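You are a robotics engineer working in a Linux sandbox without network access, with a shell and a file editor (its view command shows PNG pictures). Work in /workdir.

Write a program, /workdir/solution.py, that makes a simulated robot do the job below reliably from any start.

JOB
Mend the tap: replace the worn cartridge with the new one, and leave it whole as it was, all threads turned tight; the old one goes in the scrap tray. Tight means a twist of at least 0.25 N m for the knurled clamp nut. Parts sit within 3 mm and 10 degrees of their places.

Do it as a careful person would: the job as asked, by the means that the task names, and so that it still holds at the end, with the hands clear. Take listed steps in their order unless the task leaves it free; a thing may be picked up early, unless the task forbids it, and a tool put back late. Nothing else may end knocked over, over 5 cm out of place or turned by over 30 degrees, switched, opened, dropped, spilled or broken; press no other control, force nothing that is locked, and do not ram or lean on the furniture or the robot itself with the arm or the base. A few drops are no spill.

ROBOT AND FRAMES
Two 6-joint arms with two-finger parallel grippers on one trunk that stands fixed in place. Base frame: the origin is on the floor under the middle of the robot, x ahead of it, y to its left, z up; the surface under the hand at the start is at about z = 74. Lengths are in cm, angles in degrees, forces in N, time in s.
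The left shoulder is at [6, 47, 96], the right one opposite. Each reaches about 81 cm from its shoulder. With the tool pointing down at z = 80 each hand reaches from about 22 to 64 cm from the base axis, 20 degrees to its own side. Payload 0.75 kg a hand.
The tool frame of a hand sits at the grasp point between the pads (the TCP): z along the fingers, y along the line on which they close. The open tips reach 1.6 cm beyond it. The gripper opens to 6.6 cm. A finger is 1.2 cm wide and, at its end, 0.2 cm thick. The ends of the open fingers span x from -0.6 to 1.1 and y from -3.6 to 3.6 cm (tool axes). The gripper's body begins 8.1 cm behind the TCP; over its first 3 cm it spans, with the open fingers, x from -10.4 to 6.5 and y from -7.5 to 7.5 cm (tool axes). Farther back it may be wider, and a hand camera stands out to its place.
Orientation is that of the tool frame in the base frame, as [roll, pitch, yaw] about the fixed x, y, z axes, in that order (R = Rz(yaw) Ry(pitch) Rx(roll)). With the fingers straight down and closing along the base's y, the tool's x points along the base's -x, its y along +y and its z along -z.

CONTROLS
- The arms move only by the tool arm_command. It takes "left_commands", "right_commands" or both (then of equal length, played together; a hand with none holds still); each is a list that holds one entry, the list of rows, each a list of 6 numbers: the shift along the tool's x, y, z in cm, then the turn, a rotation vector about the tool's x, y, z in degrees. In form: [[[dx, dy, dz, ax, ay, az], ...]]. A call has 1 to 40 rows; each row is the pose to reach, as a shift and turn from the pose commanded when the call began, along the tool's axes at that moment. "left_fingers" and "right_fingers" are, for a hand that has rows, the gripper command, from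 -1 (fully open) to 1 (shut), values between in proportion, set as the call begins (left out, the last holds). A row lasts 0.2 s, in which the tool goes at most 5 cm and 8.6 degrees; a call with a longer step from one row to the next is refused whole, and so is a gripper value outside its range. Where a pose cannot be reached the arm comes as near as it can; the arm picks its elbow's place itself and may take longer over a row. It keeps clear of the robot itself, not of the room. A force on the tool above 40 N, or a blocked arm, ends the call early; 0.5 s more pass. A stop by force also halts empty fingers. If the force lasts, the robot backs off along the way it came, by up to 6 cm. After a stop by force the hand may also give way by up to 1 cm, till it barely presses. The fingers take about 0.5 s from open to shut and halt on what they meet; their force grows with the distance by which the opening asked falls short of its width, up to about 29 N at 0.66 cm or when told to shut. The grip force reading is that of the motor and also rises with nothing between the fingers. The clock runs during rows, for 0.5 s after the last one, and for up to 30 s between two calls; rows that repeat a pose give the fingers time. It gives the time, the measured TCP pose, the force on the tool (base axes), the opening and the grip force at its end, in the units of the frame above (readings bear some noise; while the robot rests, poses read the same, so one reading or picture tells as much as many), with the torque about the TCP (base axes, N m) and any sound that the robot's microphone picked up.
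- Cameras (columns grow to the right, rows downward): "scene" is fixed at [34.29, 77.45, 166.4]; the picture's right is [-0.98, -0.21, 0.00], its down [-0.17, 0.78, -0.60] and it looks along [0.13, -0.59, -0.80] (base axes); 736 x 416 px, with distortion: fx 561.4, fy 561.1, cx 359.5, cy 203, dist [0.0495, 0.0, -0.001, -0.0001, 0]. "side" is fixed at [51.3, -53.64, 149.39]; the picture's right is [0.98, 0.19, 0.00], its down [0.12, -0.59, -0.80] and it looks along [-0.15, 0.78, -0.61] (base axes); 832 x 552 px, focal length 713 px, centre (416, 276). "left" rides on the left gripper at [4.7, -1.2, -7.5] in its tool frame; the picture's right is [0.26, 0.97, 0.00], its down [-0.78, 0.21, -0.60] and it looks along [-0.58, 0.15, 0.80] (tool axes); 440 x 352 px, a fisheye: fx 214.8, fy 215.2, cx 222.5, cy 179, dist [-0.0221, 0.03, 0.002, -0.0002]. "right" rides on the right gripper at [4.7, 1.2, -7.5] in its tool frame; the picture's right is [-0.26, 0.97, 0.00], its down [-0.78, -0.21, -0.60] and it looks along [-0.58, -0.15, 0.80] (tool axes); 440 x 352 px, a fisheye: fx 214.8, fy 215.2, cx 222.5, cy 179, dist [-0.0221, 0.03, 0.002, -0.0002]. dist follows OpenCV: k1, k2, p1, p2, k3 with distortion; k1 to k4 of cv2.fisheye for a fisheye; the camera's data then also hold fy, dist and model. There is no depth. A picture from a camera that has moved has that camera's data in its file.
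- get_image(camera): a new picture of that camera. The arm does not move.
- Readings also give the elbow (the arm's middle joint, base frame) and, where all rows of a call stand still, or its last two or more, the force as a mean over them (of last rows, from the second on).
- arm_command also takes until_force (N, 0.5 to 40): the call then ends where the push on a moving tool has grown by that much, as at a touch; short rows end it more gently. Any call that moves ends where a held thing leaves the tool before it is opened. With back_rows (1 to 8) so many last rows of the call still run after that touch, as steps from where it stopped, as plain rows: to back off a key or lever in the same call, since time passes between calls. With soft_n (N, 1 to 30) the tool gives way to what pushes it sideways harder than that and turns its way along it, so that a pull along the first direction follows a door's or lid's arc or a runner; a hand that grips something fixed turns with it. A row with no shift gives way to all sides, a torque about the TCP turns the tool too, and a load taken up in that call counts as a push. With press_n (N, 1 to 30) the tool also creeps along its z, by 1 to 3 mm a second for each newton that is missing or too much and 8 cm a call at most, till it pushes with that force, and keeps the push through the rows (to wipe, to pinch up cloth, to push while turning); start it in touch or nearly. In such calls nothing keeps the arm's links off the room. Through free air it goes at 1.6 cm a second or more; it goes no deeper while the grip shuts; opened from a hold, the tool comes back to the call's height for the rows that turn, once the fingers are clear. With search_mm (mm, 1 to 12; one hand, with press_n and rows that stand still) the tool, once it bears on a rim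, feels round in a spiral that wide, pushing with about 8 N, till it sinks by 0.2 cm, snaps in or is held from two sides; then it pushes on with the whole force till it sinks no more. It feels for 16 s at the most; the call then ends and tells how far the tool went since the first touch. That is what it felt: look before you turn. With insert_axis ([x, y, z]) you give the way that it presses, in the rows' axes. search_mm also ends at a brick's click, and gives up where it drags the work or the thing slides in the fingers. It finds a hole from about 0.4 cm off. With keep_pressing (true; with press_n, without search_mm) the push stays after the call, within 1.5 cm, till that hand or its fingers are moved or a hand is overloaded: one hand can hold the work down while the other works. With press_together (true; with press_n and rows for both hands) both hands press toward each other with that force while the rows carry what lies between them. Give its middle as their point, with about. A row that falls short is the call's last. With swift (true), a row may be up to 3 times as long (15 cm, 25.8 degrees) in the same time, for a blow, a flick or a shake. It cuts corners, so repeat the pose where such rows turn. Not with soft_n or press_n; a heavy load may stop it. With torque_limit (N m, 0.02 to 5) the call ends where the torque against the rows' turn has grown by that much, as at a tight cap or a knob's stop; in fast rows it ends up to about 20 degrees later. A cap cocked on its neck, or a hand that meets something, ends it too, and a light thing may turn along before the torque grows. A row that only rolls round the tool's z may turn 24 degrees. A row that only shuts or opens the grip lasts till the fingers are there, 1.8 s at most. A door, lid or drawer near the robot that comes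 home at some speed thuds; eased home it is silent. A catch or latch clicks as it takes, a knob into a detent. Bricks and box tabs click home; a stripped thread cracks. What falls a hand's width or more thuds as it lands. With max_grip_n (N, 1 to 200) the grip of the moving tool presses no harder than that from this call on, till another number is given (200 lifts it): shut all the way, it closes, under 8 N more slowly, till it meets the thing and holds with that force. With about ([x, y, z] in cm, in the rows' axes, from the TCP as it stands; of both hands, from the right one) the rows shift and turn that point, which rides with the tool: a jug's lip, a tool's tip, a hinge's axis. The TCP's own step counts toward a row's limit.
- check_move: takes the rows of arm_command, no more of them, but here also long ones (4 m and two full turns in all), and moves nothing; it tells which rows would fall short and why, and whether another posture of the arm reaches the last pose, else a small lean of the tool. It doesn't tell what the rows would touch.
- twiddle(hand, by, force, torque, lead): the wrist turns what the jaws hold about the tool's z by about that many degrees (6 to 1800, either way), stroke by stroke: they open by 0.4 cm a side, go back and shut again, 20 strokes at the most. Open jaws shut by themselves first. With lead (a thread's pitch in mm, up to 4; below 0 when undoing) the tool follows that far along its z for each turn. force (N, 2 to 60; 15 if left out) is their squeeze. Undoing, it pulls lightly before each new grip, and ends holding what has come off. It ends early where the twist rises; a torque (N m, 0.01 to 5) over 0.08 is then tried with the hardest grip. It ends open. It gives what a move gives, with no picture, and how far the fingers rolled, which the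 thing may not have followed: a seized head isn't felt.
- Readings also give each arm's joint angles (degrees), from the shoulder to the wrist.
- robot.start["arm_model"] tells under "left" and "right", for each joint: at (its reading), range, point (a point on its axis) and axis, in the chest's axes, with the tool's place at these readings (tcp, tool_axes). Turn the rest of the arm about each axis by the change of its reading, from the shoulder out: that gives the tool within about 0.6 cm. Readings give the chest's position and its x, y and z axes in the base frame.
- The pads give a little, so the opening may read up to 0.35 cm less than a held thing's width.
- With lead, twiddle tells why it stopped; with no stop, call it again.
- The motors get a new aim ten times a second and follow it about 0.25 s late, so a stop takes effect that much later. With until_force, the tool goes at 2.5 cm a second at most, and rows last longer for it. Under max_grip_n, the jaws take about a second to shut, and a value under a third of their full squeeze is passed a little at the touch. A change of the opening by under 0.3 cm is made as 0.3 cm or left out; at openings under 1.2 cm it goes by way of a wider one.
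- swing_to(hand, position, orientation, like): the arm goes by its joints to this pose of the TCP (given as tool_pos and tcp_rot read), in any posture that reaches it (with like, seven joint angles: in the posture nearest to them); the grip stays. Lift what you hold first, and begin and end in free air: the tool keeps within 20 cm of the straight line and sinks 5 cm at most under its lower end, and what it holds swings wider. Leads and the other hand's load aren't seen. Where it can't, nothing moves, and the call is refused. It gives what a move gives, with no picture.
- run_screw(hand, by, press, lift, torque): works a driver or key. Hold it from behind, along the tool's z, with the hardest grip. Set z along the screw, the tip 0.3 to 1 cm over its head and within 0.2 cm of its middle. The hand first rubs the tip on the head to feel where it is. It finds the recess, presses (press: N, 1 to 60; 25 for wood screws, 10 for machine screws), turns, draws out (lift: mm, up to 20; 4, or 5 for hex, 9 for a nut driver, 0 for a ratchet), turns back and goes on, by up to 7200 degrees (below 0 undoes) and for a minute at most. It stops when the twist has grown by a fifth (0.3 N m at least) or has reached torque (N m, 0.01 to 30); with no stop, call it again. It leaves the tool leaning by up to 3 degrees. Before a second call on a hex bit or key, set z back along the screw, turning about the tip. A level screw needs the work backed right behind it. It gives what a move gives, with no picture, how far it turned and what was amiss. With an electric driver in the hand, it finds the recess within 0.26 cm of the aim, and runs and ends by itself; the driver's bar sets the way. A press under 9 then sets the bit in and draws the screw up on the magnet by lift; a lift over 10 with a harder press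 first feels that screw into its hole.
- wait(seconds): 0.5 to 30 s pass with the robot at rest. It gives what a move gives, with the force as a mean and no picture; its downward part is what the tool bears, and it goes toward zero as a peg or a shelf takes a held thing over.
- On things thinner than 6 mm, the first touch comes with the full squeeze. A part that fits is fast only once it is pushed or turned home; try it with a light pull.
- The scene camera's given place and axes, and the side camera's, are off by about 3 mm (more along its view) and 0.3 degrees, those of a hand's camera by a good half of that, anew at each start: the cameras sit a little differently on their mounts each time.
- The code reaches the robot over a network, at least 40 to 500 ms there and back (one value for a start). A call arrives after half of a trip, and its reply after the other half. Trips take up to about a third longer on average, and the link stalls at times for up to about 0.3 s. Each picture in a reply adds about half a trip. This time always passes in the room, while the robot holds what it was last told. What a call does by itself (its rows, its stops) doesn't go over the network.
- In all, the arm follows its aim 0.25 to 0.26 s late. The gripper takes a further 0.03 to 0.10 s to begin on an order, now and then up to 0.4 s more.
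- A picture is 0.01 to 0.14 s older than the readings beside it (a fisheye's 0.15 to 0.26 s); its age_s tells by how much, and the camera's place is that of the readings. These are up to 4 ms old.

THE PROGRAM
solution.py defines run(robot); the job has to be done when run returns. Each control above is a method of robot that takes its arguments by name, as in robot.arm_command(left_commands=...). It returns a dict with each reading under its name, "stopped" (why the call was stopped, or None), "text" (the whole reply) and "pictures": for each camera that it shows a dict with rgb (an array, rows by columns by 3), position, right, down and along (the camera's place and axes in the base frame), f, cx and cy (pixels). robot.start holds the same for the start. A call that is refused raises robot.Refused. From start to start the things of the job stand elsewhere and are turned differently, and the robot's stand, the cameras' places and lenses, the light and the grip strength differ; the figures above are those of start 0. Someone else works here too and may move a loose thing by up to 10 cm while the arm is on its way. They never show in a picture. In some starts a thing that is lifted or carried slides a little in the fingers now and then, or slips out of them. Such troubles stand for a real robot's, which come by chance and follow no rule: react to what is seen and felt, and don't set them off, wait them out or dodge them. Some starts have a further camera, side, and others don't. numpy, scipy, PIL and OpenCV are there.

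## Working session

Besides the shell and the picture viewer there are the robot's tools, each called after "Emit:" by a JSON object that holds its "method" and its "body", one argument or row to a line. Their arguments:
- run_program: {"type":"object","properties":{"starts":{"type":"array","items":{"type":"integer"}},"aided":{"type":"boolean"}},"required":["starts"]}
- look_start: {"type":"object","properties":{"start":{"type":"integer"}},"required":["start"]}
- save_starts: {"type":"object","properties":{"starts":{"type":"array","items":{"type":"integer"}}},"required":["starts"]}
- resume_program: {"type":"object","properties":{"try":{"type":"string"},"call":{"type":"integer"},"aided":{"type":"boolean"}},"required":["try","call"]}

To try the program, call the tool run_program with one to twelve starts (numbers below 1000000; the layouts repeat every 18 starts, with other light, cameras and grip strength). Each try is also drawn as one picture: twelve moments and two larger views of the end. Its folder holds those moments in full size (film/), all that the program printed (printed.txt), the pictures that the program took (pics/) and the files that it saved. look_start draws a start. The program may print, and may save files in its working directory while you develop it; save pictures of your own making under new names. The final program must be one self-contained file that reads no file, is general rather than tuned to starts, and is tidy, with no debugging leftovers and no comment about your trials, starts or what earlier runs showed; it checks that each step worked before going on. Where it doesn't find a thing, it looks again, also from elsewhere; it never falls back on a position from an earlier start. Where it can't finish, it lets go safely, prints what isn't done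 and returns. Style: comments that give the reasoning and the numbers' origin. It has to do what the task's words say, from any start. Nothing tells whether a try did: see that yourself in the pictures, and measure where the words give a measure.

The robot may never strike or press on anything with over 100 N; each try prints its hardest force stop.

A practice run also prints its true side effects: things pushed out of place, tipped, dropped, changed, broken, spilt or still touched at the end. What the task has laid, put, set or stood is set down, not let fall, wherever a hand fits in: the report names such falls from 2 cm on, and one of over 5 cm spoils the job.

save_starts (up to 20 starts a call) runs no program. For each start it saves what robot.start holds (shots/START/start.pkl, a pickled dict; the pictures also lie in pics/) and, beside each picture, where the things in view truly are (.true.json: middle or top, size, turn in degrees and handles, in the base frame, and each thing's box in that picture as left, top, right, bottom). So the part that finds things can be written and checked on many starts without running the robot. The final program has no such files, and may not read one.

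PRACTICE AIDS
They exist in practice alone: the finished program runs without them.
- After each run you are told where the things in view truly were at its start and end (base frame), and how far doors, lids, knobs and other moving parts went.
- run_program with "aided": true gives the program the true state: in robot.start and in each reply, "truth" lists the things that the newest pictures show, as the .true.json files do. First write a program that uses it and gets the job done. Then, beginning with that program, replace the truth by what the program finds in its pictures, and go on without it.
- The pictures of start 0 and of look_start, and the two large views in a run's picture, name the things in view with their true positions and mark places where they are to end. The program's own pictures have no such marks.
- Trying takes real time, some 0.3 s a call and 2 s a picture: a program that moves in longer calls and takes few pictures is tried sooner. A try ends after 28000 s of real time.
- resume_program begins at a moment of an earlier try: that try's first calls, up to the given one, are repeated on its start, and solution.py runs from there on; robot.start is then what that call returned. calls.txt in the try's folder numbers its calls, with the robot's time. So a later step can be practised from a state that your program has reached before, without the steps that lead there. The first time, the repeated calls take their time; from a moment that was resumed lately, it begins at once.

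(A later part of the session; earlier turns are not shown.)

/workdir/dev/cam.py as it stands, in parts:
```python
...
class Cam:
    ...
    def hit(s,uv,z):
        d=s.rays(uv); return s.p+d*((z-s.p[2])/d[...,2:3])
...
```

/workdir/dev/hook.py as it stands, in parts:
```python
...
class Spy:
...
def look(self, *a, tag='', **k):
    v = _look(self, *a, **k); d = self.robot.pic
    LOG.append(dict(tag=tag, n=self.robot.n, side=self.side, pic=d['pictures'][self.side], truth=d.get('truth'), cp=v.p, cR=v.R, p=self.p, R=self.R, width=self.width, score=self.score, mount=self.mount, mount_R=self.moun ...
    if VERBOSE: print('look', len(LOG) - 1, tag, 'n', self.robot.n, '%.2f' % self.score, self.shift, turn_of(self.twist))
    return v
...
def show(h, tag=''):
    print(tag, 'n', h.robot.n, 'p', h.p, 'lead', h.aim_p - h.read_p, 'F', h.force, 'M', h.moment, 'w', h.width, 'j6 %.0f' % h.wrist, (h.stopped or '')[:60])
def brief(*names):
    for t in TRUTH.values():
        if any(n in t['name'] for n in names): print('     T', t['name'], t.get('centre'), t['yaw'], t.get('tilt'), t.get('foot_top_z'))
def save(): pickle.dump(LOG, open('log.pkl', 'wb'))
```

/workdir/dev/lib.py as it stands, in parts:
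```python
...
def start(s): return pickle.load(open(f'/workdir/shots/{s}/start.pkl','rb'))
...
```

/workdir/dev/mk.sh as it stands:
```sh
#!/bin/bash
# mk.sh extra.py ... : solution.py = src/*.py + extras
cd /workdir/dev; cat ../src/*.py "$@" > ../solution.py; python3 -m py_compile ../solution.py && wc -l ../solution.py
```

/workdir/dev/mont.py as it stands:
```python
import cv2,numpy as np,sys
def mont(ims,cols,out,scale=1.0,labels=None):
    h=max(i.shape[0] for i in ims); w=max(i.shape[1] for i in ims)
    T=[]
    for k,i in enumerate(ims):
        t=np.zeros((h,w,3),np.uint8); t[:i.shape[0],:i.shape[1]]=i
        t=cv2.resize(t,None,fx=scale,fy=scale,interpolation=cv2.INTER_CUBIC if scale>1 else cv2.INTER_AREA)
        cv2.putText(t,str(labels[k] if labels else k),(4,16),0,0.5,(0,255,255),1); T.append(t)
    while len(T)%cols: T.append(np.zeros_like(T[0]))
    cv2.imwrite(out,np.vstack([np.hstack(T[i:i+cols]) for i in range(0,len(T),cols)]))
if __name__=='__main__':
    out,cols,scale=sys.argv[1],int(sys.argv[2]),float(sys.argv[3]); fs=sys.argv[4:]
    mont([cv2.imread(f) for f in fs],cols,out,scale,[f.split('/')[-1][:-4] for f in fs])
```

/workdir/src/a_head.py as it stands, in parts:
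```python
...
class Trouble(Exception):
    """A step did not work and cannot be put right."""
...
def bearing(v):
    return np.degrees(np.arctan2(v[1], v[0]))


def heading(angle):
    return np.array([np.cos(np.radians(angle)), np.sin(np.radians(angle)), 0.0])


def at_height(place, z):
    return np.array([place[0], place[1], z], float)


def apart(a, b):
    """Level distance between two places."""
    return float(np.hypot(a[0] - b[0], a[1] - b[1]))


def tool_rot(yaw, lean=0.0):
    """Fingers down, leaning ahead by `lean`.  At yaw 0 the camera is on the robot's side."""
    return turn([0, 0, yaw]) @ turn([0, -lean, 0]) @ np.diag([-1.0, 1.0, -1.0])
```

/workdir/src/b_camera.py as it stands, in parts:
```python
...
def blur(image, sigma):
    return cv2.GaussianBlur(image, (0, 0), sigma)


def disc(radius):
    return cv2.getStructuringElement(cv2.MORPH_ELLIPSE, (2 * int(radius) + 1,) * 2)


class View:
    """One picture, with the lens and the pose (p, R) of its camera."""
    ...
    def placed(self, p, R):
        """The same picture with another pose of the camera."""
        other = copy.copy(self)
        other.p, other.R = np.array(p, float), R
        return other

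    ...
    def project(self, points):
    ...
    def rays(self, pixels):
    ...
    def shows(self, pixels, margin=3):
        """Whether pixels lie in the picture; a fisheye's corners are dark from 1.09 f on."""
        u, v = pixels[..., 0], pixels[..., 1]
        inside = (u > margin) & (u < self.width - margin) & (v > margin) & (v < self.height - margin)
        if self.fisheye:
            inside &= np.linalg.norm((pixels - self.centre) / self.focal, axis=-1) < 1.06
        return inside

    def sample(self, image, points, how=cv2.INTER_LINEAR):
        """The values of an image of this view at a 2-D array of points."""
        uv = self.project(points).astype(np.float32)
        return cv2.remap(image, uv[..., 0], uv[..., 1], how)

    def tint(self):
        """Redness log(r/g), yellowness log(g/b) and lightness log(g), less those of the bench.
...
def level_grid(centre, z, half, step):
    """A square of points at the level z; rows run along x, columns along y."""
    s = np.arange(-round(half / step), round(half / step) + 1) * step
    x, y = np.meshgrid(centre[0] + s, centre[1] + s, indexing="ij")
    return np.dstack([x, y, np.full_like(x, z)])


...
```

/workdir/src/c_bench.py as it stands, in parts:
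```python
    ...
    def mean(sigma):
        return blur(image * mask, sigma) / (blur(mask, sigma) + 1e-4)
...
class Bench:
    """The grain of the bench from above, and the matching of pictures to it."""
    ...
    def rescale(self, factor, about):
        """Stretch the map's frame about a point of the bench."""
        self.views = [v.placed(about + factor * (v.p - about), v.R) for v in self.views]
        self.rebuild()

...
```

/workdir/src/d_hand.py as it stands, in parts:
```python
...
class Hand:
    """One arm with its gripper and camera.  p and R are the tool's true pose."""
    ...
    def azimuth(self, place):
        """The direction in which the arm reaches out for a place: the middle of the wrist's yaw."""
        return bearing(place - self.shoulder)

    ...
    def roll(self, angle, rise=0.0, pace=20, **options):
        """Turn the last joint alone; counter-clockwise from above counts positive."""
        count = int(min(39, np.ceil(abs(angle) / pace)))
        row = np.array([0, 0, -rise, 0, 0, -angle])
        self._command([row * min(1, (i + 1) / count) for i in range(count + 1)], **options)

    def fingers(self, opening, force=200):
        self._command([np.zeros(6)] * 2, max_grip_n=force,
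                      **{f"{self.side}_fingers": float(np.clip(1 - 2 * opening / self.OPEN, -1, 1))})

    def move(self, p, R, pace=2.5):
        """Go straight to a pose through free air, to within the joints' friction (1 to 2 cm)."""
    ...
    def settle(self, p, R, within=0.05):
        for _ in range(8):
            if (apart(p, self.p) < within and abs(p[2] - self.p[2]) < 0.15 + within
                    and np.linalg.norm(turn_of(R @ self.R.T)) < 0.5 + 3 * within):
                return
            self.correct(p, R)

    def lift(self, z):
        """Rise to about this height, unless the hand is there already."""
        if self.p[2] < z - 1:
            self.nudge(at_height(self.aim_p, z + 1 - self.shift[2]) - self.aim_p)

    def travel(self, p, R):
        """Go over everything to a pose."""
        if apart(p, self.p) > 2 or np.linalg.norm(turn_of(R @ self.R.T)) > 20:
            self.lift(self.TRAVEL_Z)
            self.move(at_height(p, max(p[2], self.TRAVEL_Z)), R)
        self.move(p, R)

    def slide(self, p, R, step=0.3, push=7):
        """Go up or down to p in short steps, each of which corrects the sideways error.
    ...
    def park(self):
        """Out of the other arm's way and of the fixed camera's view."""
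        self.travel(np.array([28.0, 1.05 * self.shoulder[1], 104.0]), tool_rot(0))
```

View /workdir/v/a.png

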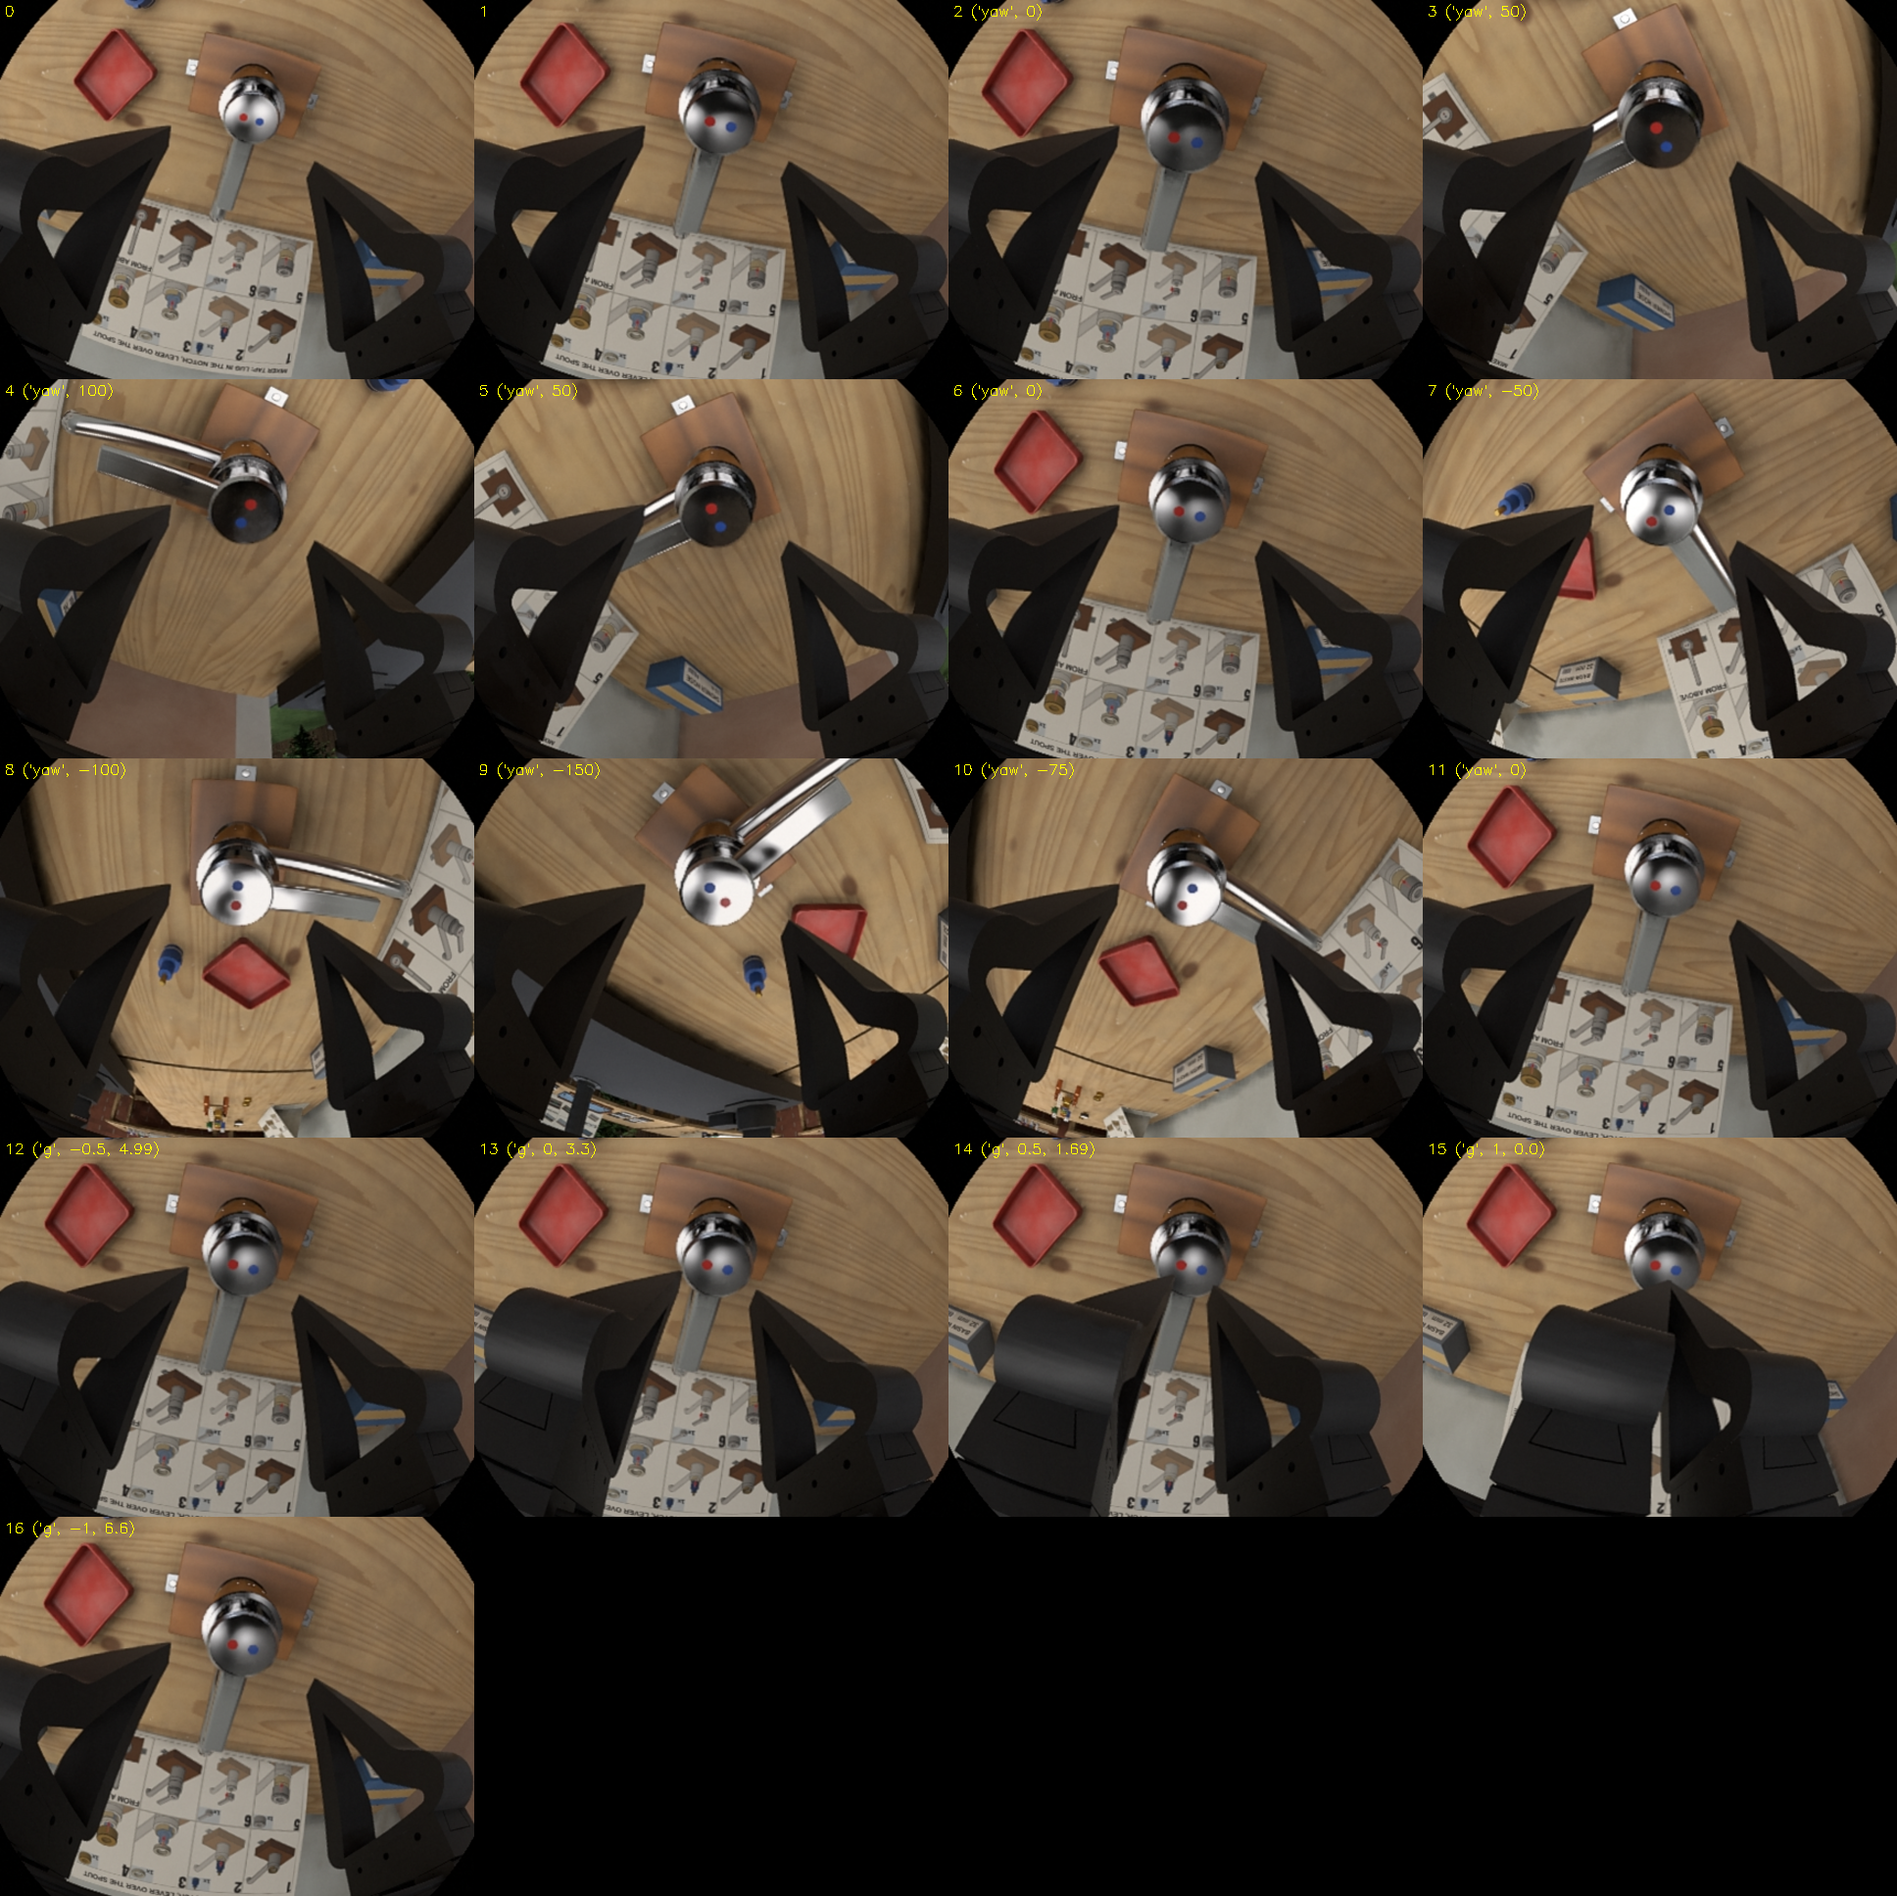

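```bash
cd /workdir; cat > src/e_find.py <<'E'


# ---------------------------------------------------------------------------------------------
# Finding things by their colours (as tints, so against the bench; grey is -0.2, -0.33)
# ---------------------------------------------------------------------------------------------

def is_block(red, yellow, light):
    return (red > 0.09) & (red < 0.38) & (yellow > -0.08) & (light < -0.25) & (light > -1.2)


def is_tray(red, yellow, light):
    return (red > 0.3) & (yellow < -0.05) & (light > -1.6)


def is_blue(red, yellow, light):
    return (red < -0.36) & (yellow < -0.6)


def colour_map(view, colour, grid):
    """The share of that colour at the points of a level grid."""
    mask = colour(*np.moveaxis(view.tint(), 2, 0)) & view.shows(view.pixels(), 0)
    return view.sample(mask.astype(np.float32), grid)


def find_block(view):
    """The middle of the brown block that bears the tap (3 cm high, 10 by 14), or None."""
    grid = level_grid([47, 15], BENCH_Z + 3, 30, 0.25)
    brown = colour_map(view, is_block, grid)
    i, j = np.unravel_index(blur(brown, 16).argmax(), brown.shape)
    brown = cv2.morphologyEx(brown * (np.linalg.norm(grid - grid[i, j], axis=2) < 13), cv2.MORPH_OPEN, disc(3))
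    if brown.sum() / 16 < 50:       # cm2; the tap itself hides a third of the block
        return None
    return at_height(cv2.minAreaRect(grid[brown > 0.5][:, :2].astype(np.float32))[0], BENCH_Z)


def find_dots(view, near, reach):
    """The pixels of the red and the blue dot on a lever whose top is near this place, or None.

    The dots are 0.6 cm across and 1.2 cm apart.  Differences of the colour channels show them
    alike whether the chrome round them mirrors something dark or light.
    """
    r, g, b = np.moveaxis(view.rgb.astype(np.float32), 2, 0)
    strengths, cell = (r - 2 * g + b, b - r), 0.075
    grid = level_grid(near, near[2], reach + 1.5, cell)
    red, blue = [blur(s, 0.15 / cell) - blur(s, 0.5 / cell)
                 for s in (view.sample(strength, grid) for strength in strengths)]
    best = 0, None
    for angle in range(0, 360, 10):
        step = heading(angle)[:2] * DOT_GAP / cell
        both = np.minimum(red, cv2.warpAffine(blue, np.c_[np.eye(2), -step[::-1]], blue.shape[::-1]))
        at = np.unravel_index(both.argmax(), both.shape)
        if both[at] > best[0]:
            best = both[at], grid[at] + np.outer([0, DOT_GAP], heading(angle))
    if best[0] < 6:                 # grey levels; the dots give 15 to 50, the rest under 4
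        return None
    pixels, found = view.pixels(), []
    for strength, place in zip(strengths, best[1]):
        uv = view.project(place)
        for _ in range(3):
            size = np.linalg.norm(pixels - uv, axis=2) * np.linalg.norm(place - view.p) / view.focal[0]
            floor = np.median(strength[(size > 0.45) & (size < 0.7)])
            weight = strength[size < 0.55] - floor
            weight = np.clip(weight / weight.max(), 0.3, 0.7) - 0.3
            uv = weight @ pixels[size < 0.55] / weight.sum()
        found.append(uv)
    return np.array(found)


def meet(origins, directions):
    """The point nearest to some rays, and how far the worst of them passes by it."""
    across = np.eye(3) - directions[:, :, None] * directions[:, None, :]
    point = np.linalg.solve(across.sum(0), np.einsum("nij,nj->i", across, origins))
    return point, np.linalg.norm(np.einsum("nij,nj->ni", across, point - origins), axis=1).max()


DOT_GAP = 1.2
LEVER_TOP = BENCH_Z + 17.5
E
cat > src/h_job.py <<'E'


# ---------------------------------------------------------------------------------------------
# The job
# ---------------------------------------------------------------------------------------------

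class Job:
    def __init__(self, robot):
        self.robot, self.bench = robot, Bench()
        self.left, self.right = Hand(robot, "left", self.bench), Hand(robot, "right", self.bench)
        self.scene = View(robot.start["pictures"]["scene"])
        self.tap = self.spout = None

    def overview(self):
        """A new picture of the fixed camera, in the map's frame."""
        picture = self.robot.get_image(camera="scene")["pictures"]["scene"]
        return View(picture).placed(self.scene.p, self.scene.R)

    def survey(self):
        """Map the bench, and measure the tap's axis and the direction of its lever."""
        hand = self.left
        self.right.park()
        hand.park()
        views = [self.overview(), self.scene]
        block = next((b for b in map(find_block, views) if b is not None), None)
        if block is None:
            raise Trouble("the tap was not found")
        self.bench.hidden = np.array([[*block[:2], z, 4.0] for z in (79, 83, 87, 91)])
        for view in views:
            self.bench.add(view)
        top, sights = at_height(block, LEVER_TOP), []
        for yaw, z in ((0, 99), (0, 95), (90, 95), (-90, 95), (-170, 95)):
            hand.travel(at_height(top, z), tool_rot(yaw))
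            view = hand.look(learn=True)
            dots = find_dots(view, top, 4 if z > 95 else 1)
            if dots is not None and hand.score > 0.6:
                top = view.hit(dots, LEVER_TOP).mean(0)
                sights.append((view.p, *view.rays(dots)))
        if len(sights) < 3:
            raise Trouble("the tap's lever was not found")
        origins, to_red, to_blue = np.moveaxis(sights, 1, 0)
        (red, miss), (blue, _) = meet(origins, to_red), meet(origins, to_blue)
        top = (red + blue) / 2
        print('dots', red, blue, miss, 'block', block)
        # The fixed camera's distance is known to 1 % only; the tap's height sets the scale.
        self.tap, self.spout = at_height(top, BENCH_Z), bearing(blue - red) - 90
        factor = (LEVER_TOP - BENCH_Z) / (top[2] - BENCH_Z)
        self.bench.hidden = np.array([[*top[:2], z, 3.5] for z in (79, 83, 87, 91)])
        self.bench.rescale(factor, self.tap)
        self.scene = self.bench.views[0]
        hand.matched_at = None
E
cat > dev/e8.py <<'E'
def vslide(h,p,R,tag,**k):
    ok=h.slide(p,R,**k); show(h,tag+(' ok' if ok else ' HELD')); return ok
def run(robot):
  robot=Spy(robot)
  try:
    J=Job(robot); J.survey(); h=J.left; tap=J.tap; R=tool_rot(0); print('tap',tap,J.spout); brief('lever')
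    X=np.array([0.2,0,0])
    spots={'lever':[44,tap[1]+17,0],'shroud':[34,tap[1]+17,0],'nut':[32,tap[1]+28,0],'ring':[42,tap[1]+28,0]}
    def off(name,zg,foot,force=200):
        h.travel(at_height(tap+X,95),R); h.look(tag=name+' over'); h.move(at_height(tap+X,zg+2.5),R); h.look(tag=name+' near')
        vslide(h,at_height(tap+X,zg),R,'down',step=.5); h.fingers(0,force); show(h,'grip'); h.look(tag=name+' grip'); brief(name)
        up(name,zg,foot)
    def up(name,zg,foot):
        vslide(h,at_height(tap+X,zg+90.9-foot),R,'up',step=.4,push=25); h.look(tag=name+' up'); brief(name)
        s=np.array(spots[name],float); zs=74+zg-foot
        h.travel(at_height(s,zs+6),R); h.look(tag=name+' hover'); h.move(at_height(s,zs+1.5),R)
        vslide(h,at_height(s,zs-1),R,'set %.2f'%zs,push=4); h.look(tag=name+' set'); brief(name)
        h.fingers(6.6); h.look(tag=name+' free'); brief(name); h.lift(zs+6); h.look(tag=name+' left'); brief(name)
    off('lever',91.1,88.9)
    off('shroud',88.0,85.1)
    h.travel(at_height(tap,95),R); h.look(tag='nut over'); h.move(at_height(tap,91),R); h.look(tag='nut near')
    h.roll(-160-h.wrist); h.look(tag='nut rolled'); R0=tool_rot(h.azimuth(tap)-160)
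    vslide(h,at_height(tap,87.9),R0,'down',step=.5); h.look(tag='nut pre')
    for i in range(5):
        h.fingers(0); show(h,'g'); h.roll(320,rise=.13); show(h,'rolled'); h.look(tag='stroke'); brief('nut'); h.fingers(6.6); h.roll(-320 if i<4 else -h.wrist-h.azimuth(tap))
    h.settle(at_height(tap+X,88.45),R); h.fingers(0); h.look(tag='nut grip'); brief('nut'); up('nut',88.45,86.05)
    off('ring',88.45,86.6,15)
    pickle.dump(J.bench,open('bench.pkl','wb')) if 0 else None
  finally: save()
E
dev/mk.sh hook.py e8.py
```

```text
744 ../solution.py
```

Emit:
{"method": "run_program", "body": {
  "starts": [4],
  "aided": true
}}

```text
start 4: the program ran to its end; ended at 323 s after 244 calls; force stops 2, the hardest at 54 N; side effects: none; picture: runs/009_start4/film.png
truly, at the start (base frame, cm): new cartridge middle [39.7, -3.1, 77.6], turned 104.0 degrees; chrome shroud middle [49.0, 15.0, 87.0], turned -90.0 degrees; tap lever middle [52.6, 15.0, 90.2], turned -90.0 degrees; mixer scrap top [52.0, -6.2, 74.4], turned 140.0 degrees; scrap tray middle [52.0, -6.2, 75.2], turned 140.0 degrees
truly, at the end (base frame, cm): new cartridge middle [39.7, -3.1, 77.6], turned 104.0 degrees; pressure ring middle [42.3, 43.2, 74.5], turned -91.0 degrees; knurled clamp nut middle [32.2, 43.4, 75.3], turned 68.0 degrees; chrome shroud middle [34.6, 31.8, 75.9], turned -87.0 degrees; tap lever middle [48.0, 32.1, 75.3], turned -89.0 degrees; worn cartridge middle [48.8, 14.9, 87.0], turned -90.0 degrees; mixer scrap top [52.0, -6.2, 74.4], turned 140.0 degrees; shower hose carton middle [76.0, 58.0, 77.5], turned -86.0 degrees
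14.89 87.93] lead [0.16 0.06 0.27] F [-4.9  3.4  0.5] M [-0.12 -0.11  0.  ] w 4.9 j6 159 
look 29 stroke n 148 0.97 [-0.78 -0.61 -0.09] [-3.02 -1.32  0.91]
     T knurled clamp nut [49.0, 15.0, 87.4] 66.0 1 [86.0, 88.7]
look 30 nut grip n 154 0.89 [-0.75 -0.53 -0.17] [-3.06 -1.35  0.84]
     T knurled clamp nut [49.0, 15.0, 87.4] 66.0 0 [86.1, 88.7]
up ok n 172 p [48.67 14.78 93.48] lead [0.29 0.08 1.71] F [ 5.3 -4.  -2.4] M [ 0.11  0.1  -0.01] w 4.84 j6 36 
look 31 nut up n 173 0.93 [-0.74 -0.52 -0.15] [-3.16 -1.1   0.6 ]
     T knurled clamp nut [48.9, 14.9, 92.5] 66.0 0 [91.2, 93.8]
look 32 nut hover n 177 0.94 [-0.34 -0.52 -0.04] [-1.92 -2.39  1.77]
set 76.40 HELD n 189 p [32.2  42.76 75.59] lead [-0.78  0.33 -0.92] F [-7.2  1.9 29.6] M [-0.24 -0.12 -0.02] w 4.84 j6 10 
look 33 nut set n 190 0.85 [-0.28 -0.48 -0.02] [-1.39 -2.63  2.19]
     T knurled clamp nut [32.2, 43.3, 75.3] 68.0 0 [74.0, 76.6]
look 34 nut free n 192 0.87 [-0.25 -0.4  -0.03] [-1.35 -2.62  2.45]
     T knurled clamp nut [32.2, 43.4, 75.3] 68.0 0 [74.0, 76.6]
look 35 nut left n 194 0.94 [-0.3  -0.51 -0.07] [-1.73 -2.52  1.84]
     T knurled clamp nut [32.2, 43.4, 75.3] 68.0 0 [74.0, 76.6]
look 36 ring over n 198 0.93 [-0.69 -0.55 -0.11] [-3.27 -1.06  0.57]
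look 37 ring near n 200 0.84 [-0.71 -0.42 -0.16] [-3.29 -1.17  0.66]
down ok n 207 p [48.69 14.8  88.44] lead [ 0.05 -0.09 -0.06] F [-0.8  1.   2.1] M [ 0.04  0.14 -0.02] w 6.08 j6 36 
grip n 208 p [48.82 14.9  88.3 ] lead [-0.08 -0.19  0.08] F [-5.4  5.   0.4] M [-0.15 -0.07  0.02] w 3.67 j6 36 
look 38 ring grip n 209 0.89 [-0.77 -0.48 -0.15] [-3.19 -1.35  0.77]
     T pressure ring [49.0, 14.9, 87.1] -90.0 1 [86.6, 87.6]
up ok n 224 p [48.78 14.83 93.01] lead [ 0.19 -0.21  1.36] F [-2.4  1.3 -2.1] M [-0.1  -0.17  0.03] w 3.67 j6 36 
look 39 ring up n 225 0.93 [-0.74 -0.56 -0.11] [-3.15 -1.09  0.55]
     T pressure ring [49.0, 14.9, 91.9] -90.0 0 [91.3, 92.4]
look 40 ring hover n 229 0.91 [-0.36 -0.47 -0.  ] [-2.03 -2.46  1.62]
set 75.85 HELD n 239 p [42.21 42.76 75.66] lead [-0.78  0.05 -1.01] F [-0.7  0.1 21.5] M [-0.23  0.32 -0.02] w 3.69 j6 8 
look 41 ring set n 240 0.84 [-0.36 -0.39 -0.02] [-1.67 -2.51  1.85]
     T pressure ring [42.3, 43.2, 74.5] -91.0 0 [74.0, 75.0]
look 42 ring free n 242 0.84 [-0.36 -0.39 -0.01] [-1.65 -2.55  1.92]
     T pressure ring [42.3, 43.2, 74.5] -91.0 0 [74.0, 75.0]
look 43 ring left n 244 0.92 [-0.34 -0.5  -0.06] [-1.88 -2.47  1.75]
     T pressure ring [42.3, 43.2, 74.5] -91.0 0 [74.0, 75.0]
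```

```bash
cd /workdir; cut -c1-170 runs/009_start4/printed.txt | head -85; grep -i -n "stop" runs/009_start4/calls.txt | cut -c1-250| head; tail -3 runs/009_start4/calls.txt | cut -c1-250
cat > dev/sl.py <<'E'
import sys,pickle,cv2,numpy as np
from mont import mont
import glob
run=sorted(glob.glob('/workdir/runs/'+sys.argv[1]+'*'))[-1]
L=pickle.load(open(run+'/log.pkl','rb')); cols=int(sys.argv[2]); sc=float(sys.argv[3])
def parse(a):
    o=[]
    for x in a.split(','):
        o+=list(range(int(x.split('-')[0]),min(len(L),int(x.split('-')[1])+1))) if '-' in x else [int(x)]
    return o
idx=parse(sys.argv[4]) if len(sys.argv)>4 and sys.argv[4]!='all' else range(len(L))
crop=[int(i) for i in sys.argv[5].split(',')] if len(sys.argv)>5 else [0,0,2000,2000]
mont([np.ascontiguousarray(L[i]['pic']['rgb'][crop[1]:crop[3],crop[0]:crop[2],::-1]) for i in idx],cols,'/workdir/v/a.png',sc,[f'{i} {L[i]["tag"]}' for i in idx])
E
cd dev; python3 sl.py 009 8 1 5-43 110,0,350,240
```

```text
look 0  n 8 0.97 [-0.8  -0.59  0.37] [-3.17 -1.    0.42]
look 1  n 10 0.98 [-0.79 -0.59  0.41] [-3.3  -1.17  0.51]
look 2  n 13 0.96 [-0.83 -0.57  0.39] [-3.09 -1.23  0.64]
look 3  n 17 0.97 [-0.74 -0.7   0.28] [-2.98 -0.93  0.62]
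look 4  n 21 0.97 [-0.76 -0.66  0.27] [-2.91 -1.04  0.52]
dots [48.49 14.19 91.75] [48.5  15.4  91.74] 0.05829285753455456 block [48.38 15.   74.  ]
tap [48.49 14.8  74.  ] -0.38297822417158045
     T tap lever [52.6, 15.0, 90.2] -90.0 0 [88.9, 91.5]
look 5 lever over n 26 0.98 [-0.7  -0.58 -0.12] [-3.23 -1.02  0.52]
look 6 lever near n 28 0.97 [-0.71 -0.63 -0.12] [-3.21 -1.09  0.6 ]
down ok n 35 p [48.7  14.78 91.05] lead [-0.07  0.23 -0.49] F [ 0.6 -1.3  2.5] M [0.09 0.17 0.  ] w 6.6 j6 36 
grip n 36 p [48.7  14.8  90.85] lead [-0.07  0.21 -0.29] F [0.  0.2 1.4] M [-0.25  0.08 -0.03] w 4.06 j6 36 
look 7 lever grip n 37 0.98 [-0.71 -0.66 -0.11] [-3.21 -1.07  0.69]
     T tap lever [52.6, 15.0, 90.2] -90.0 0 [88.9, 91.5]
up ok n 47 p [48.75 14.83 93.1 ] lead [0.18 0.18 1.47] F [-1.8  1.4 -4.4] M [-0.14 -0.08 -0.03] w 4.06 j6 36 
look 8 lever up n 48 0.98 [-0.72 -0.63 -0.11] [-3.16 -1.07  0.58]
     T tap lever [52.6, 15.1, 92.5] -90.0 0 [91.2, 93.8]
look 9 lever hover n 52 0.96 [-0.48 -0.59 -0.03] [-2.63 -1.9   1.53]
set 76.20 HELD n 62 p [44.19 31.73 75.89] lead [ 0.01  0.17 -0.89] F [-9.4  4.4 19.8] M [0.03 0.28 0.04] w 4.06 j6 22 
look 10 lever set n 63 0.90 [-0.5  -0.56  0.03] [-2.39 -1.93  1.68]
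     T tap lever [48.0, 32.1, 75.3] -89.0 0 [74.0, 76.6]
look 11 lever free n 65 0.90 [-0.44 -0.56  0.02] [-2.41 -1.99  1.35]
     T tap lever [48.0, 32.1, 75.3] -89.0 0 [74.0, 76.6]
look 12 lever left n 67 0.95 [-0.49 -0.6  -0.04] [-2.6  -1.95  1.63]
     T tap lever [48.0, 32.1, 75.3] -89.0 0 [74.0, 76.6]
look 13 shroud over n 71 0.95 [-0.69 -0.62 -0.1 ] [-3.31 -1.15  0.48]
look 14 shroud near n 73 0.92 [-0.74 -0.49 -0.15] [-3.23 -1.18  0.73]
down HELD n 77 p [48.76 14.81 89.95] lead [ 0.02  0.17 -1.5 ] F [-1.8  1.9 17.9] M [0.62 0.29 0.13] w 5.65 j6 37 
grip n 78 p [48.77 14.96 89.94] lead [ 0.01  0.02 -1.49] F [-1.7  0.7 18.8] M [0.51 0.34 0.07] w 5.33 j6 36 
look 15 shroud grip n 79 0.92 [-0.77 -0.53 -0.14] [-3.24 -1.23  0.7 ]
     T chrome shroud [49.0, 15.0, 87.0] -92.0 0 [85.1, 88.8]
up ok n 97 p [48.74 14.72 94.24] lead [0.33 0.16 1.33] F [-1.1  0.8 -2.4] M [-0.15 -0.09  0.  ] w 4.62 j6 36 
look 16 shroud up n 98 0.96 [-0.75 -0.56 -0.13] [-3.21 -1.05  0.54]
     T chrome shroud [49.1, 14.8, 91.2] -91.0 2 [89.2, 93.2]
look 17 shroud hover n 102 0.96 [-0.51 -0.64 -0.03] [-2.67 -1.69  1.69]
set 76.90 HELD n 104 p [34.31 31.4  79.01] lead [-0.63  0.79 -0.91] F [-1.6  0.3 16.7] M [-0.01 -0.14 -0.03] w 4.62 j6 28 
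look 18 shroud set n 105 0.91 [-0.47 -0.66 -0.01] [-2.52 -1.86  1.88]
     T chrome shroud [34.5, 31.7, 75.9] -91.0 0 [74.0, 77.7]
look 19 shroud free n 107 0.86 [-0.45 -0.65 -0.03] [-2.47 -1.82  1.96]
     T chrome shroud [34.5, 32.7, 76.8] -91.0 24 [74.0, 79.7]
look 20 shroud left n 109 0.94 [-0.49 -0.71 -0.07] [-2.57 -1.74  1.72]
     T chrome shroud [34.6, 31.8, 75.9] -87.0 0 [74.0, 77.7]
look 21 nut over n 113 0.93 [-0.71 -0.56 -0.14] [-3.25 -1.    0.52]
look 22 nut near n 115 0.86 [-0.72 -0.5  -0.14] [-3.31 -1.13  0.67]
look 23 nut rolled n 117 0.95 [-0.83 -0.58 -0.1 ] [-2.93 -1.07  0.78]
down ok n 124 p [48.49 14.85 87.85] lead [ 0.03  0.16 -0.31] F [ 1.7 -1.4  1.7] M [0.06 0.13 0.01] w 6.6 j6 -161 
look 24 nut pre n 125 0.93 [-0.79 -0.6  -0.  ] [-2.94 -1.06  0.92]
g n 126 p [48.5  14.8  87.86] lead [ 0.06  0.19 -0.22] F [ 3.  -2.1  7.2] M [0.22 0.17 0.  ] w 4.88 j6 -161 
rolled n 127 p [48.48 14.79 87.96] lead [ 0.08  0.19 -0.19] F [ 2.5 -1.5  4. ] M [-0.02  0.28 -0.07] w 4.86 j6 158 
look 25 stroke n 128 0.97 [-0.8  -0.6  -0.09] [-3.   -1.24  0.89]
     T knurled clamp nut [49.0, 15.0, 86.9] -130.0 0 [85.6, 88.2]
g n 131 p [48.4  14.83 87.74] lead [ 0.15  0.15 -0.06] F [-1.1  1.3  2.2] M [ 0.01  0.08 -0.05] w 4.84 j6 -161 
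rolled n 132 p [48.44 14.85 87.87] lead [ 0.11  0.12 -0.06] F [-3.4  3.1  2.5] M [-0.26 -0.05 -0.05] w 4.84 j6 158 
look 26 stroke n 133 0.97 [-0.81 -0.59 -0.1 ] [-2.94 -1.28  0.85]
     T knurled clamp nut [49.0, 15.0, 87.0] -171.0 0 [85.7, 88.3]
g n 136 p [48.5  14.82 87.78] lead [0.04 0.16 0.02] F [-1.5  1.6  1.2] M [ 0.06 -0.1   0.  ] w 4.84 j6 -161 
rolled n 137 p [48.47 14.8  87.92] lead [0.08 0.17 0.01] F [ 2.6 -1.6  2.4] M [-0.15  0.42 -0.06] w 4.84 j6 159 
look 27 stroke n 138 0.97 [-0.8  -0.58 -0.11] [-3.   -1.23  0.76]
     T knurled clamp nut [49.0, 15.0, 87.2] 148.0 0 [85.9, 88.5]
g n 141 p [48.47 14.84 87.75] lead [0.09 0.14 0.17] F [-2.4  2.9 -0.7] M [ 0.   -0.2   0.01] w 4.9 j6 -160 
rolled n 142 p [48.45 14.85 87.84] lead [0.11 0.13 0.21] F [ 3.4 -1.   1.6] M [-0.17  0.12 -0.05] w 4.89 j6 159 
look 28 stroke n 143 0.97 [-0.79 -0.6  -0.09] [-2.99 -1.19  0.74]
     T knurled clamp nut [49.0, 15.0, 87.3] 106.0 0 [86.0, 88.6]
g n 146 p [48.38 14.85 87.86] lead [0.19 0.11 0.21] F [ 4.1 -3.9  4.1] M [0.08 0.25 0.  ] w 4.9 j6 -161 
rolled n 147 p [48.41 14.89 87.93] lead [0.16 0.06 0.27] F [-4.9  3.4  0.5] M [-0.12 -0.11  0.  ] w 4.9 j6 159 
look 29 stroke n 148 0.97 [-0.78 -0.61 -0.09] [-3.02 -1.32  0.91]
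     T knurled clamp nut [49.0, 15.0, 87.4] 66.0 1 [86.0, 88.7]
look 30 nut grip n 154 0.89 [-0.75 -0.53 -0.17] [-3.06 -1.35  0.84]
     T knurled clamp nut [49.0, 15.0, 87.4] 66.0 0 [86.1, 88.7]
up ok n 172 p [48.67 14.78 93.48] lead [0.29 0.08 1.71] F [ 5.3 -4.  -2.4] M [ 0.11  0.1  -0.01] w 4.84 j6 36 
look 31 nut up n 173 0.93 [-0.74 -0.52 -0.15] [-3.16 -1.1   0.6 ]
     T knurled clamp nut [48.9, 14.9, 92.5] 66.0 0 [91.2, 93.8]
look 32 nut hover n 177 0.94 [-0.34 -0.52 -0.04] [-1.92 -2.39  1.77]
set 76.40 HELD n 189 p [32.2  42.76 75.59] lead [-0.78  0.33 -0.92] F [-7.2  1.9 29.6] M [-0.24 -0.12 -0.02] w 4.84 j6 10 
look 33 nut set n 190 0.85 [-0.28 -0.48 -0.02] [-1.39 -2.63  2.19]
     T knurled clamp nut [32.2, 43.3, 75.3] 68.0 0 [74.0, 76.6]
look 34 nut free n 192 0.87 [-0.25 -0.4  -0.03] [-1.35 -2.62  2.45]
     T knurled clamp nut [32.2, 43.4, 75.3] 68.0 0 [74.0, 76.6]
look 35 nut left n 194 0.94 [-0.3  -0.51 -0.07] [-1.73 -2.52  1.84]
     T knurled clamp nut [32.2, 43.4, 75.3] 68.0 0 [74.0, 76.6]
look 36 ring over n 198 0.93 [-0.69 -0.55 -0.11] [-3.27 -1.06  0.57]
look 37 ring near n 200 0.84 [-0.71 -0.42 -0.16] [-3.29 -1.17  0.66]
down ok n 207 p [48.69 14.8  88.44] lead [ 0.05 -0.09 -0.06] F [-0.8  1.   2.1] M [ 0.04  0.14 -0.02] w 6.08 j6 36 
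grip n 208 p [48.82 14.9  88.3 ] lead [-0.08 -0.19  0.08] F [-5.4  5.   0.4] M [-0.15 -0.07  0.02] w 3.67 j6 36 
look 38 ring grip n 209 0.89 [-0.77 -0.48 -0.15] [-3.19 -1.35  0.77]
242 320.2 s get_image
243 322.4 s arm_command
244 322.5 s get_image
```

View /workdir/v/a.png

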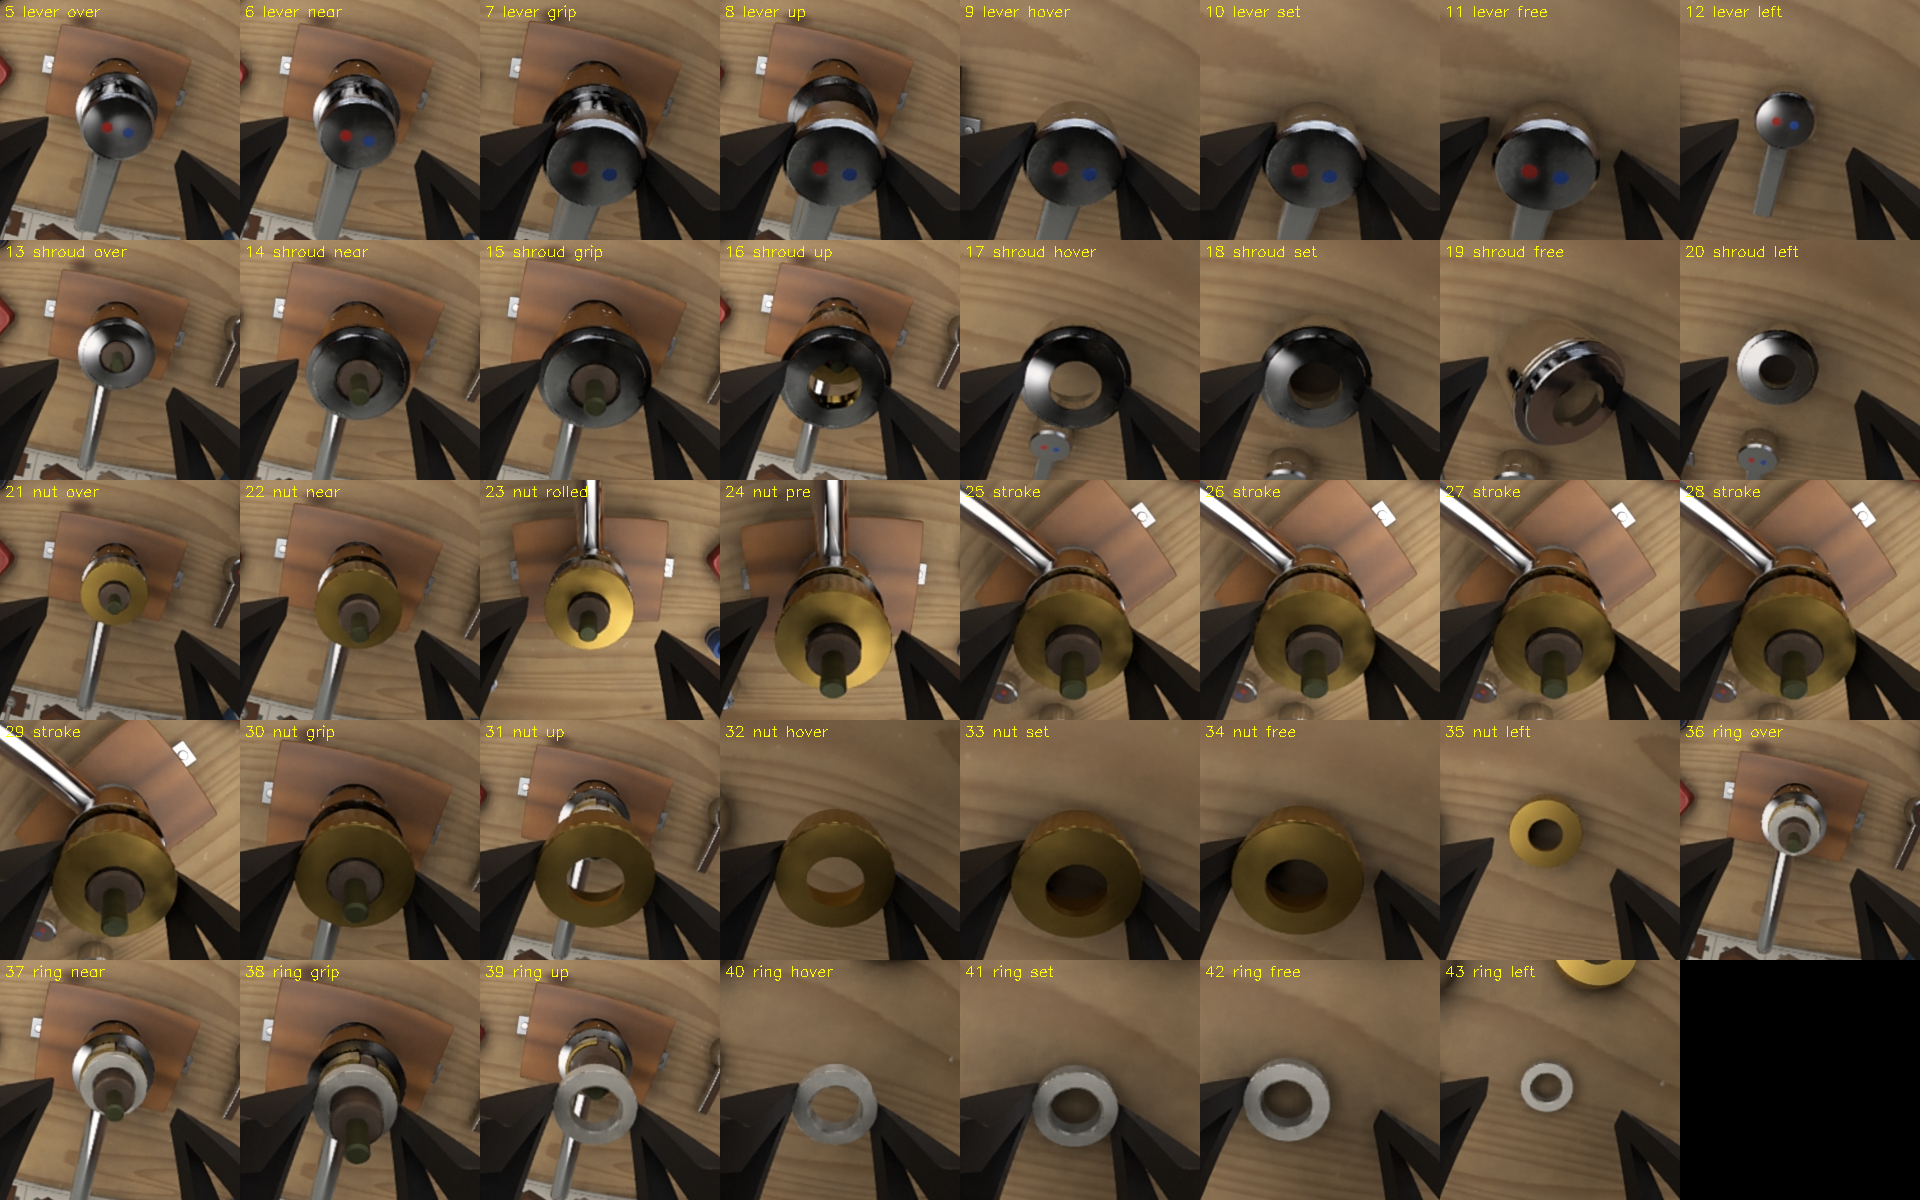

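```bash
cd /workdir; cat > solution.py <<'E'
def run(robot):
    def p(d): print([l[:260] for l in d['text'].split('\n') if not l.startswith(('right','chest','left_j','left_el'))])
    p(robot.arm_command(left_commands=[[[0]*6]*2],left_fingers=-1,max_grip_n=200))
    p(robot.arm_command(left_commands=[[[0]*6]*2]))
    p(robot.arm_command(left_commands=[[[0]*6]*2],left_fingers=-1))
E
```

```text
(no output)
```

Emit:
{"method": "resume_program", "body": {
  "try": "009_start4",
  "call": 63
}}

```text
start 4: the program ran to its end; ended at 91 s after 3 calls; force stops 1, the hardest at 42 N; side effects: none; picture: runs/010_start4/film.png
truly, at the start (base frame, cm): new cartridge middle [39.7, -3.1, 77.6], turned 104.0 degrees; chrome shroud middle [49.0, 15.0, 87.0], turned -90.0 degrees; tap lever middle [52.6, 15.0, 90.2], turned -90.0 degrees; mixer scrap top [52.0, -6.2, 74.4], turned 140.0 degrees; scrap tray middle [52.0, -6.2, 75.2], turned 140.0 degrees
truly, at the end (base frame, cm): new cartridge middle [39.7, -3.1, 77.6], turned 104.0 degrees; chrome shroud middle [49.0, 15.0, 87.0], turned -90.0 degrees; tap lever middle [48.0, 32.1, 75.3], turned -89.0 degrees; worn cartridge middle [48.9, 15.0, 86.9], turned -90.0 degrees; mixer scrap top [52.0, -6.2, 74.4], turned 140.0 degrees; scrap tray middle [52.0, -6.2, 75.2], turned 140.0 degrees; shower hose carton middle [76.0, 58.0, 77.5], turned -86.0 degrees; leaflet middle [85.2, 15.9, 87.3], turned -91.0 degrees
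['time_s: 89.2', 'left_tool_pos: [44.67, 32.67, 75.65]', 'left_tcp_rot: [177.4, -1.9, 178.7]', 'left_contact_force: [-1.1, 0.3, -1.5]', 'left_mean force: [-8.72, 3.98, 18.66]', 'left_moment: [-0.04, -0.07, 0.0]', 'left_width: 5.82', 'left_grasp_force: 0.1', "left joints allow a turn about the tool's z of: [190.0, -150.0]", 'stops so far: 1, the hardest at 42 N', 'stopped in row 1 (left hand): the force on the tool passed its limit at 42 N (the readings are from after the stop); the commanded pose is now the measured one']
['time_s: 90.2', 'left_tool_pos: [44.66, 32.62, 75.66]', 'left_tcp_rot: [177.2, -1.8, 178.7]', 'left_contact_force: [-0.1, 1.2, 2.0]', 'left_mean force: [-0.21, 0.76, 2.15]', 'left_moment: [-0.09, 0.02, 0.02]', 'left_width: 5.56', 'left_grasp_force: 0.1', "left joints allow a turn about the tool's z of: [190.0, -150.0]", 'stops so far: 1, the hardest at 42 N']
['time_s: 91.4', 'left_tool_pos: [44.61, 32.49, 75.67]', 'left_tcp_rot: [177.4, -1.9, 178.7]', 'left_contact_force: [-1.1, 0.4, 1.0]', 'left_mean force: [-1.26, 1.16, 1.15]', 'left_moment: [0.03, 0.02, -0.01]', 'left_width: 6.57', 'left_grasp_force: 0.1', "left joints allow a turn about the tool's z of: [190.0, -150.0]", 'stops so far: 1, the hardest at 42 N']
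```

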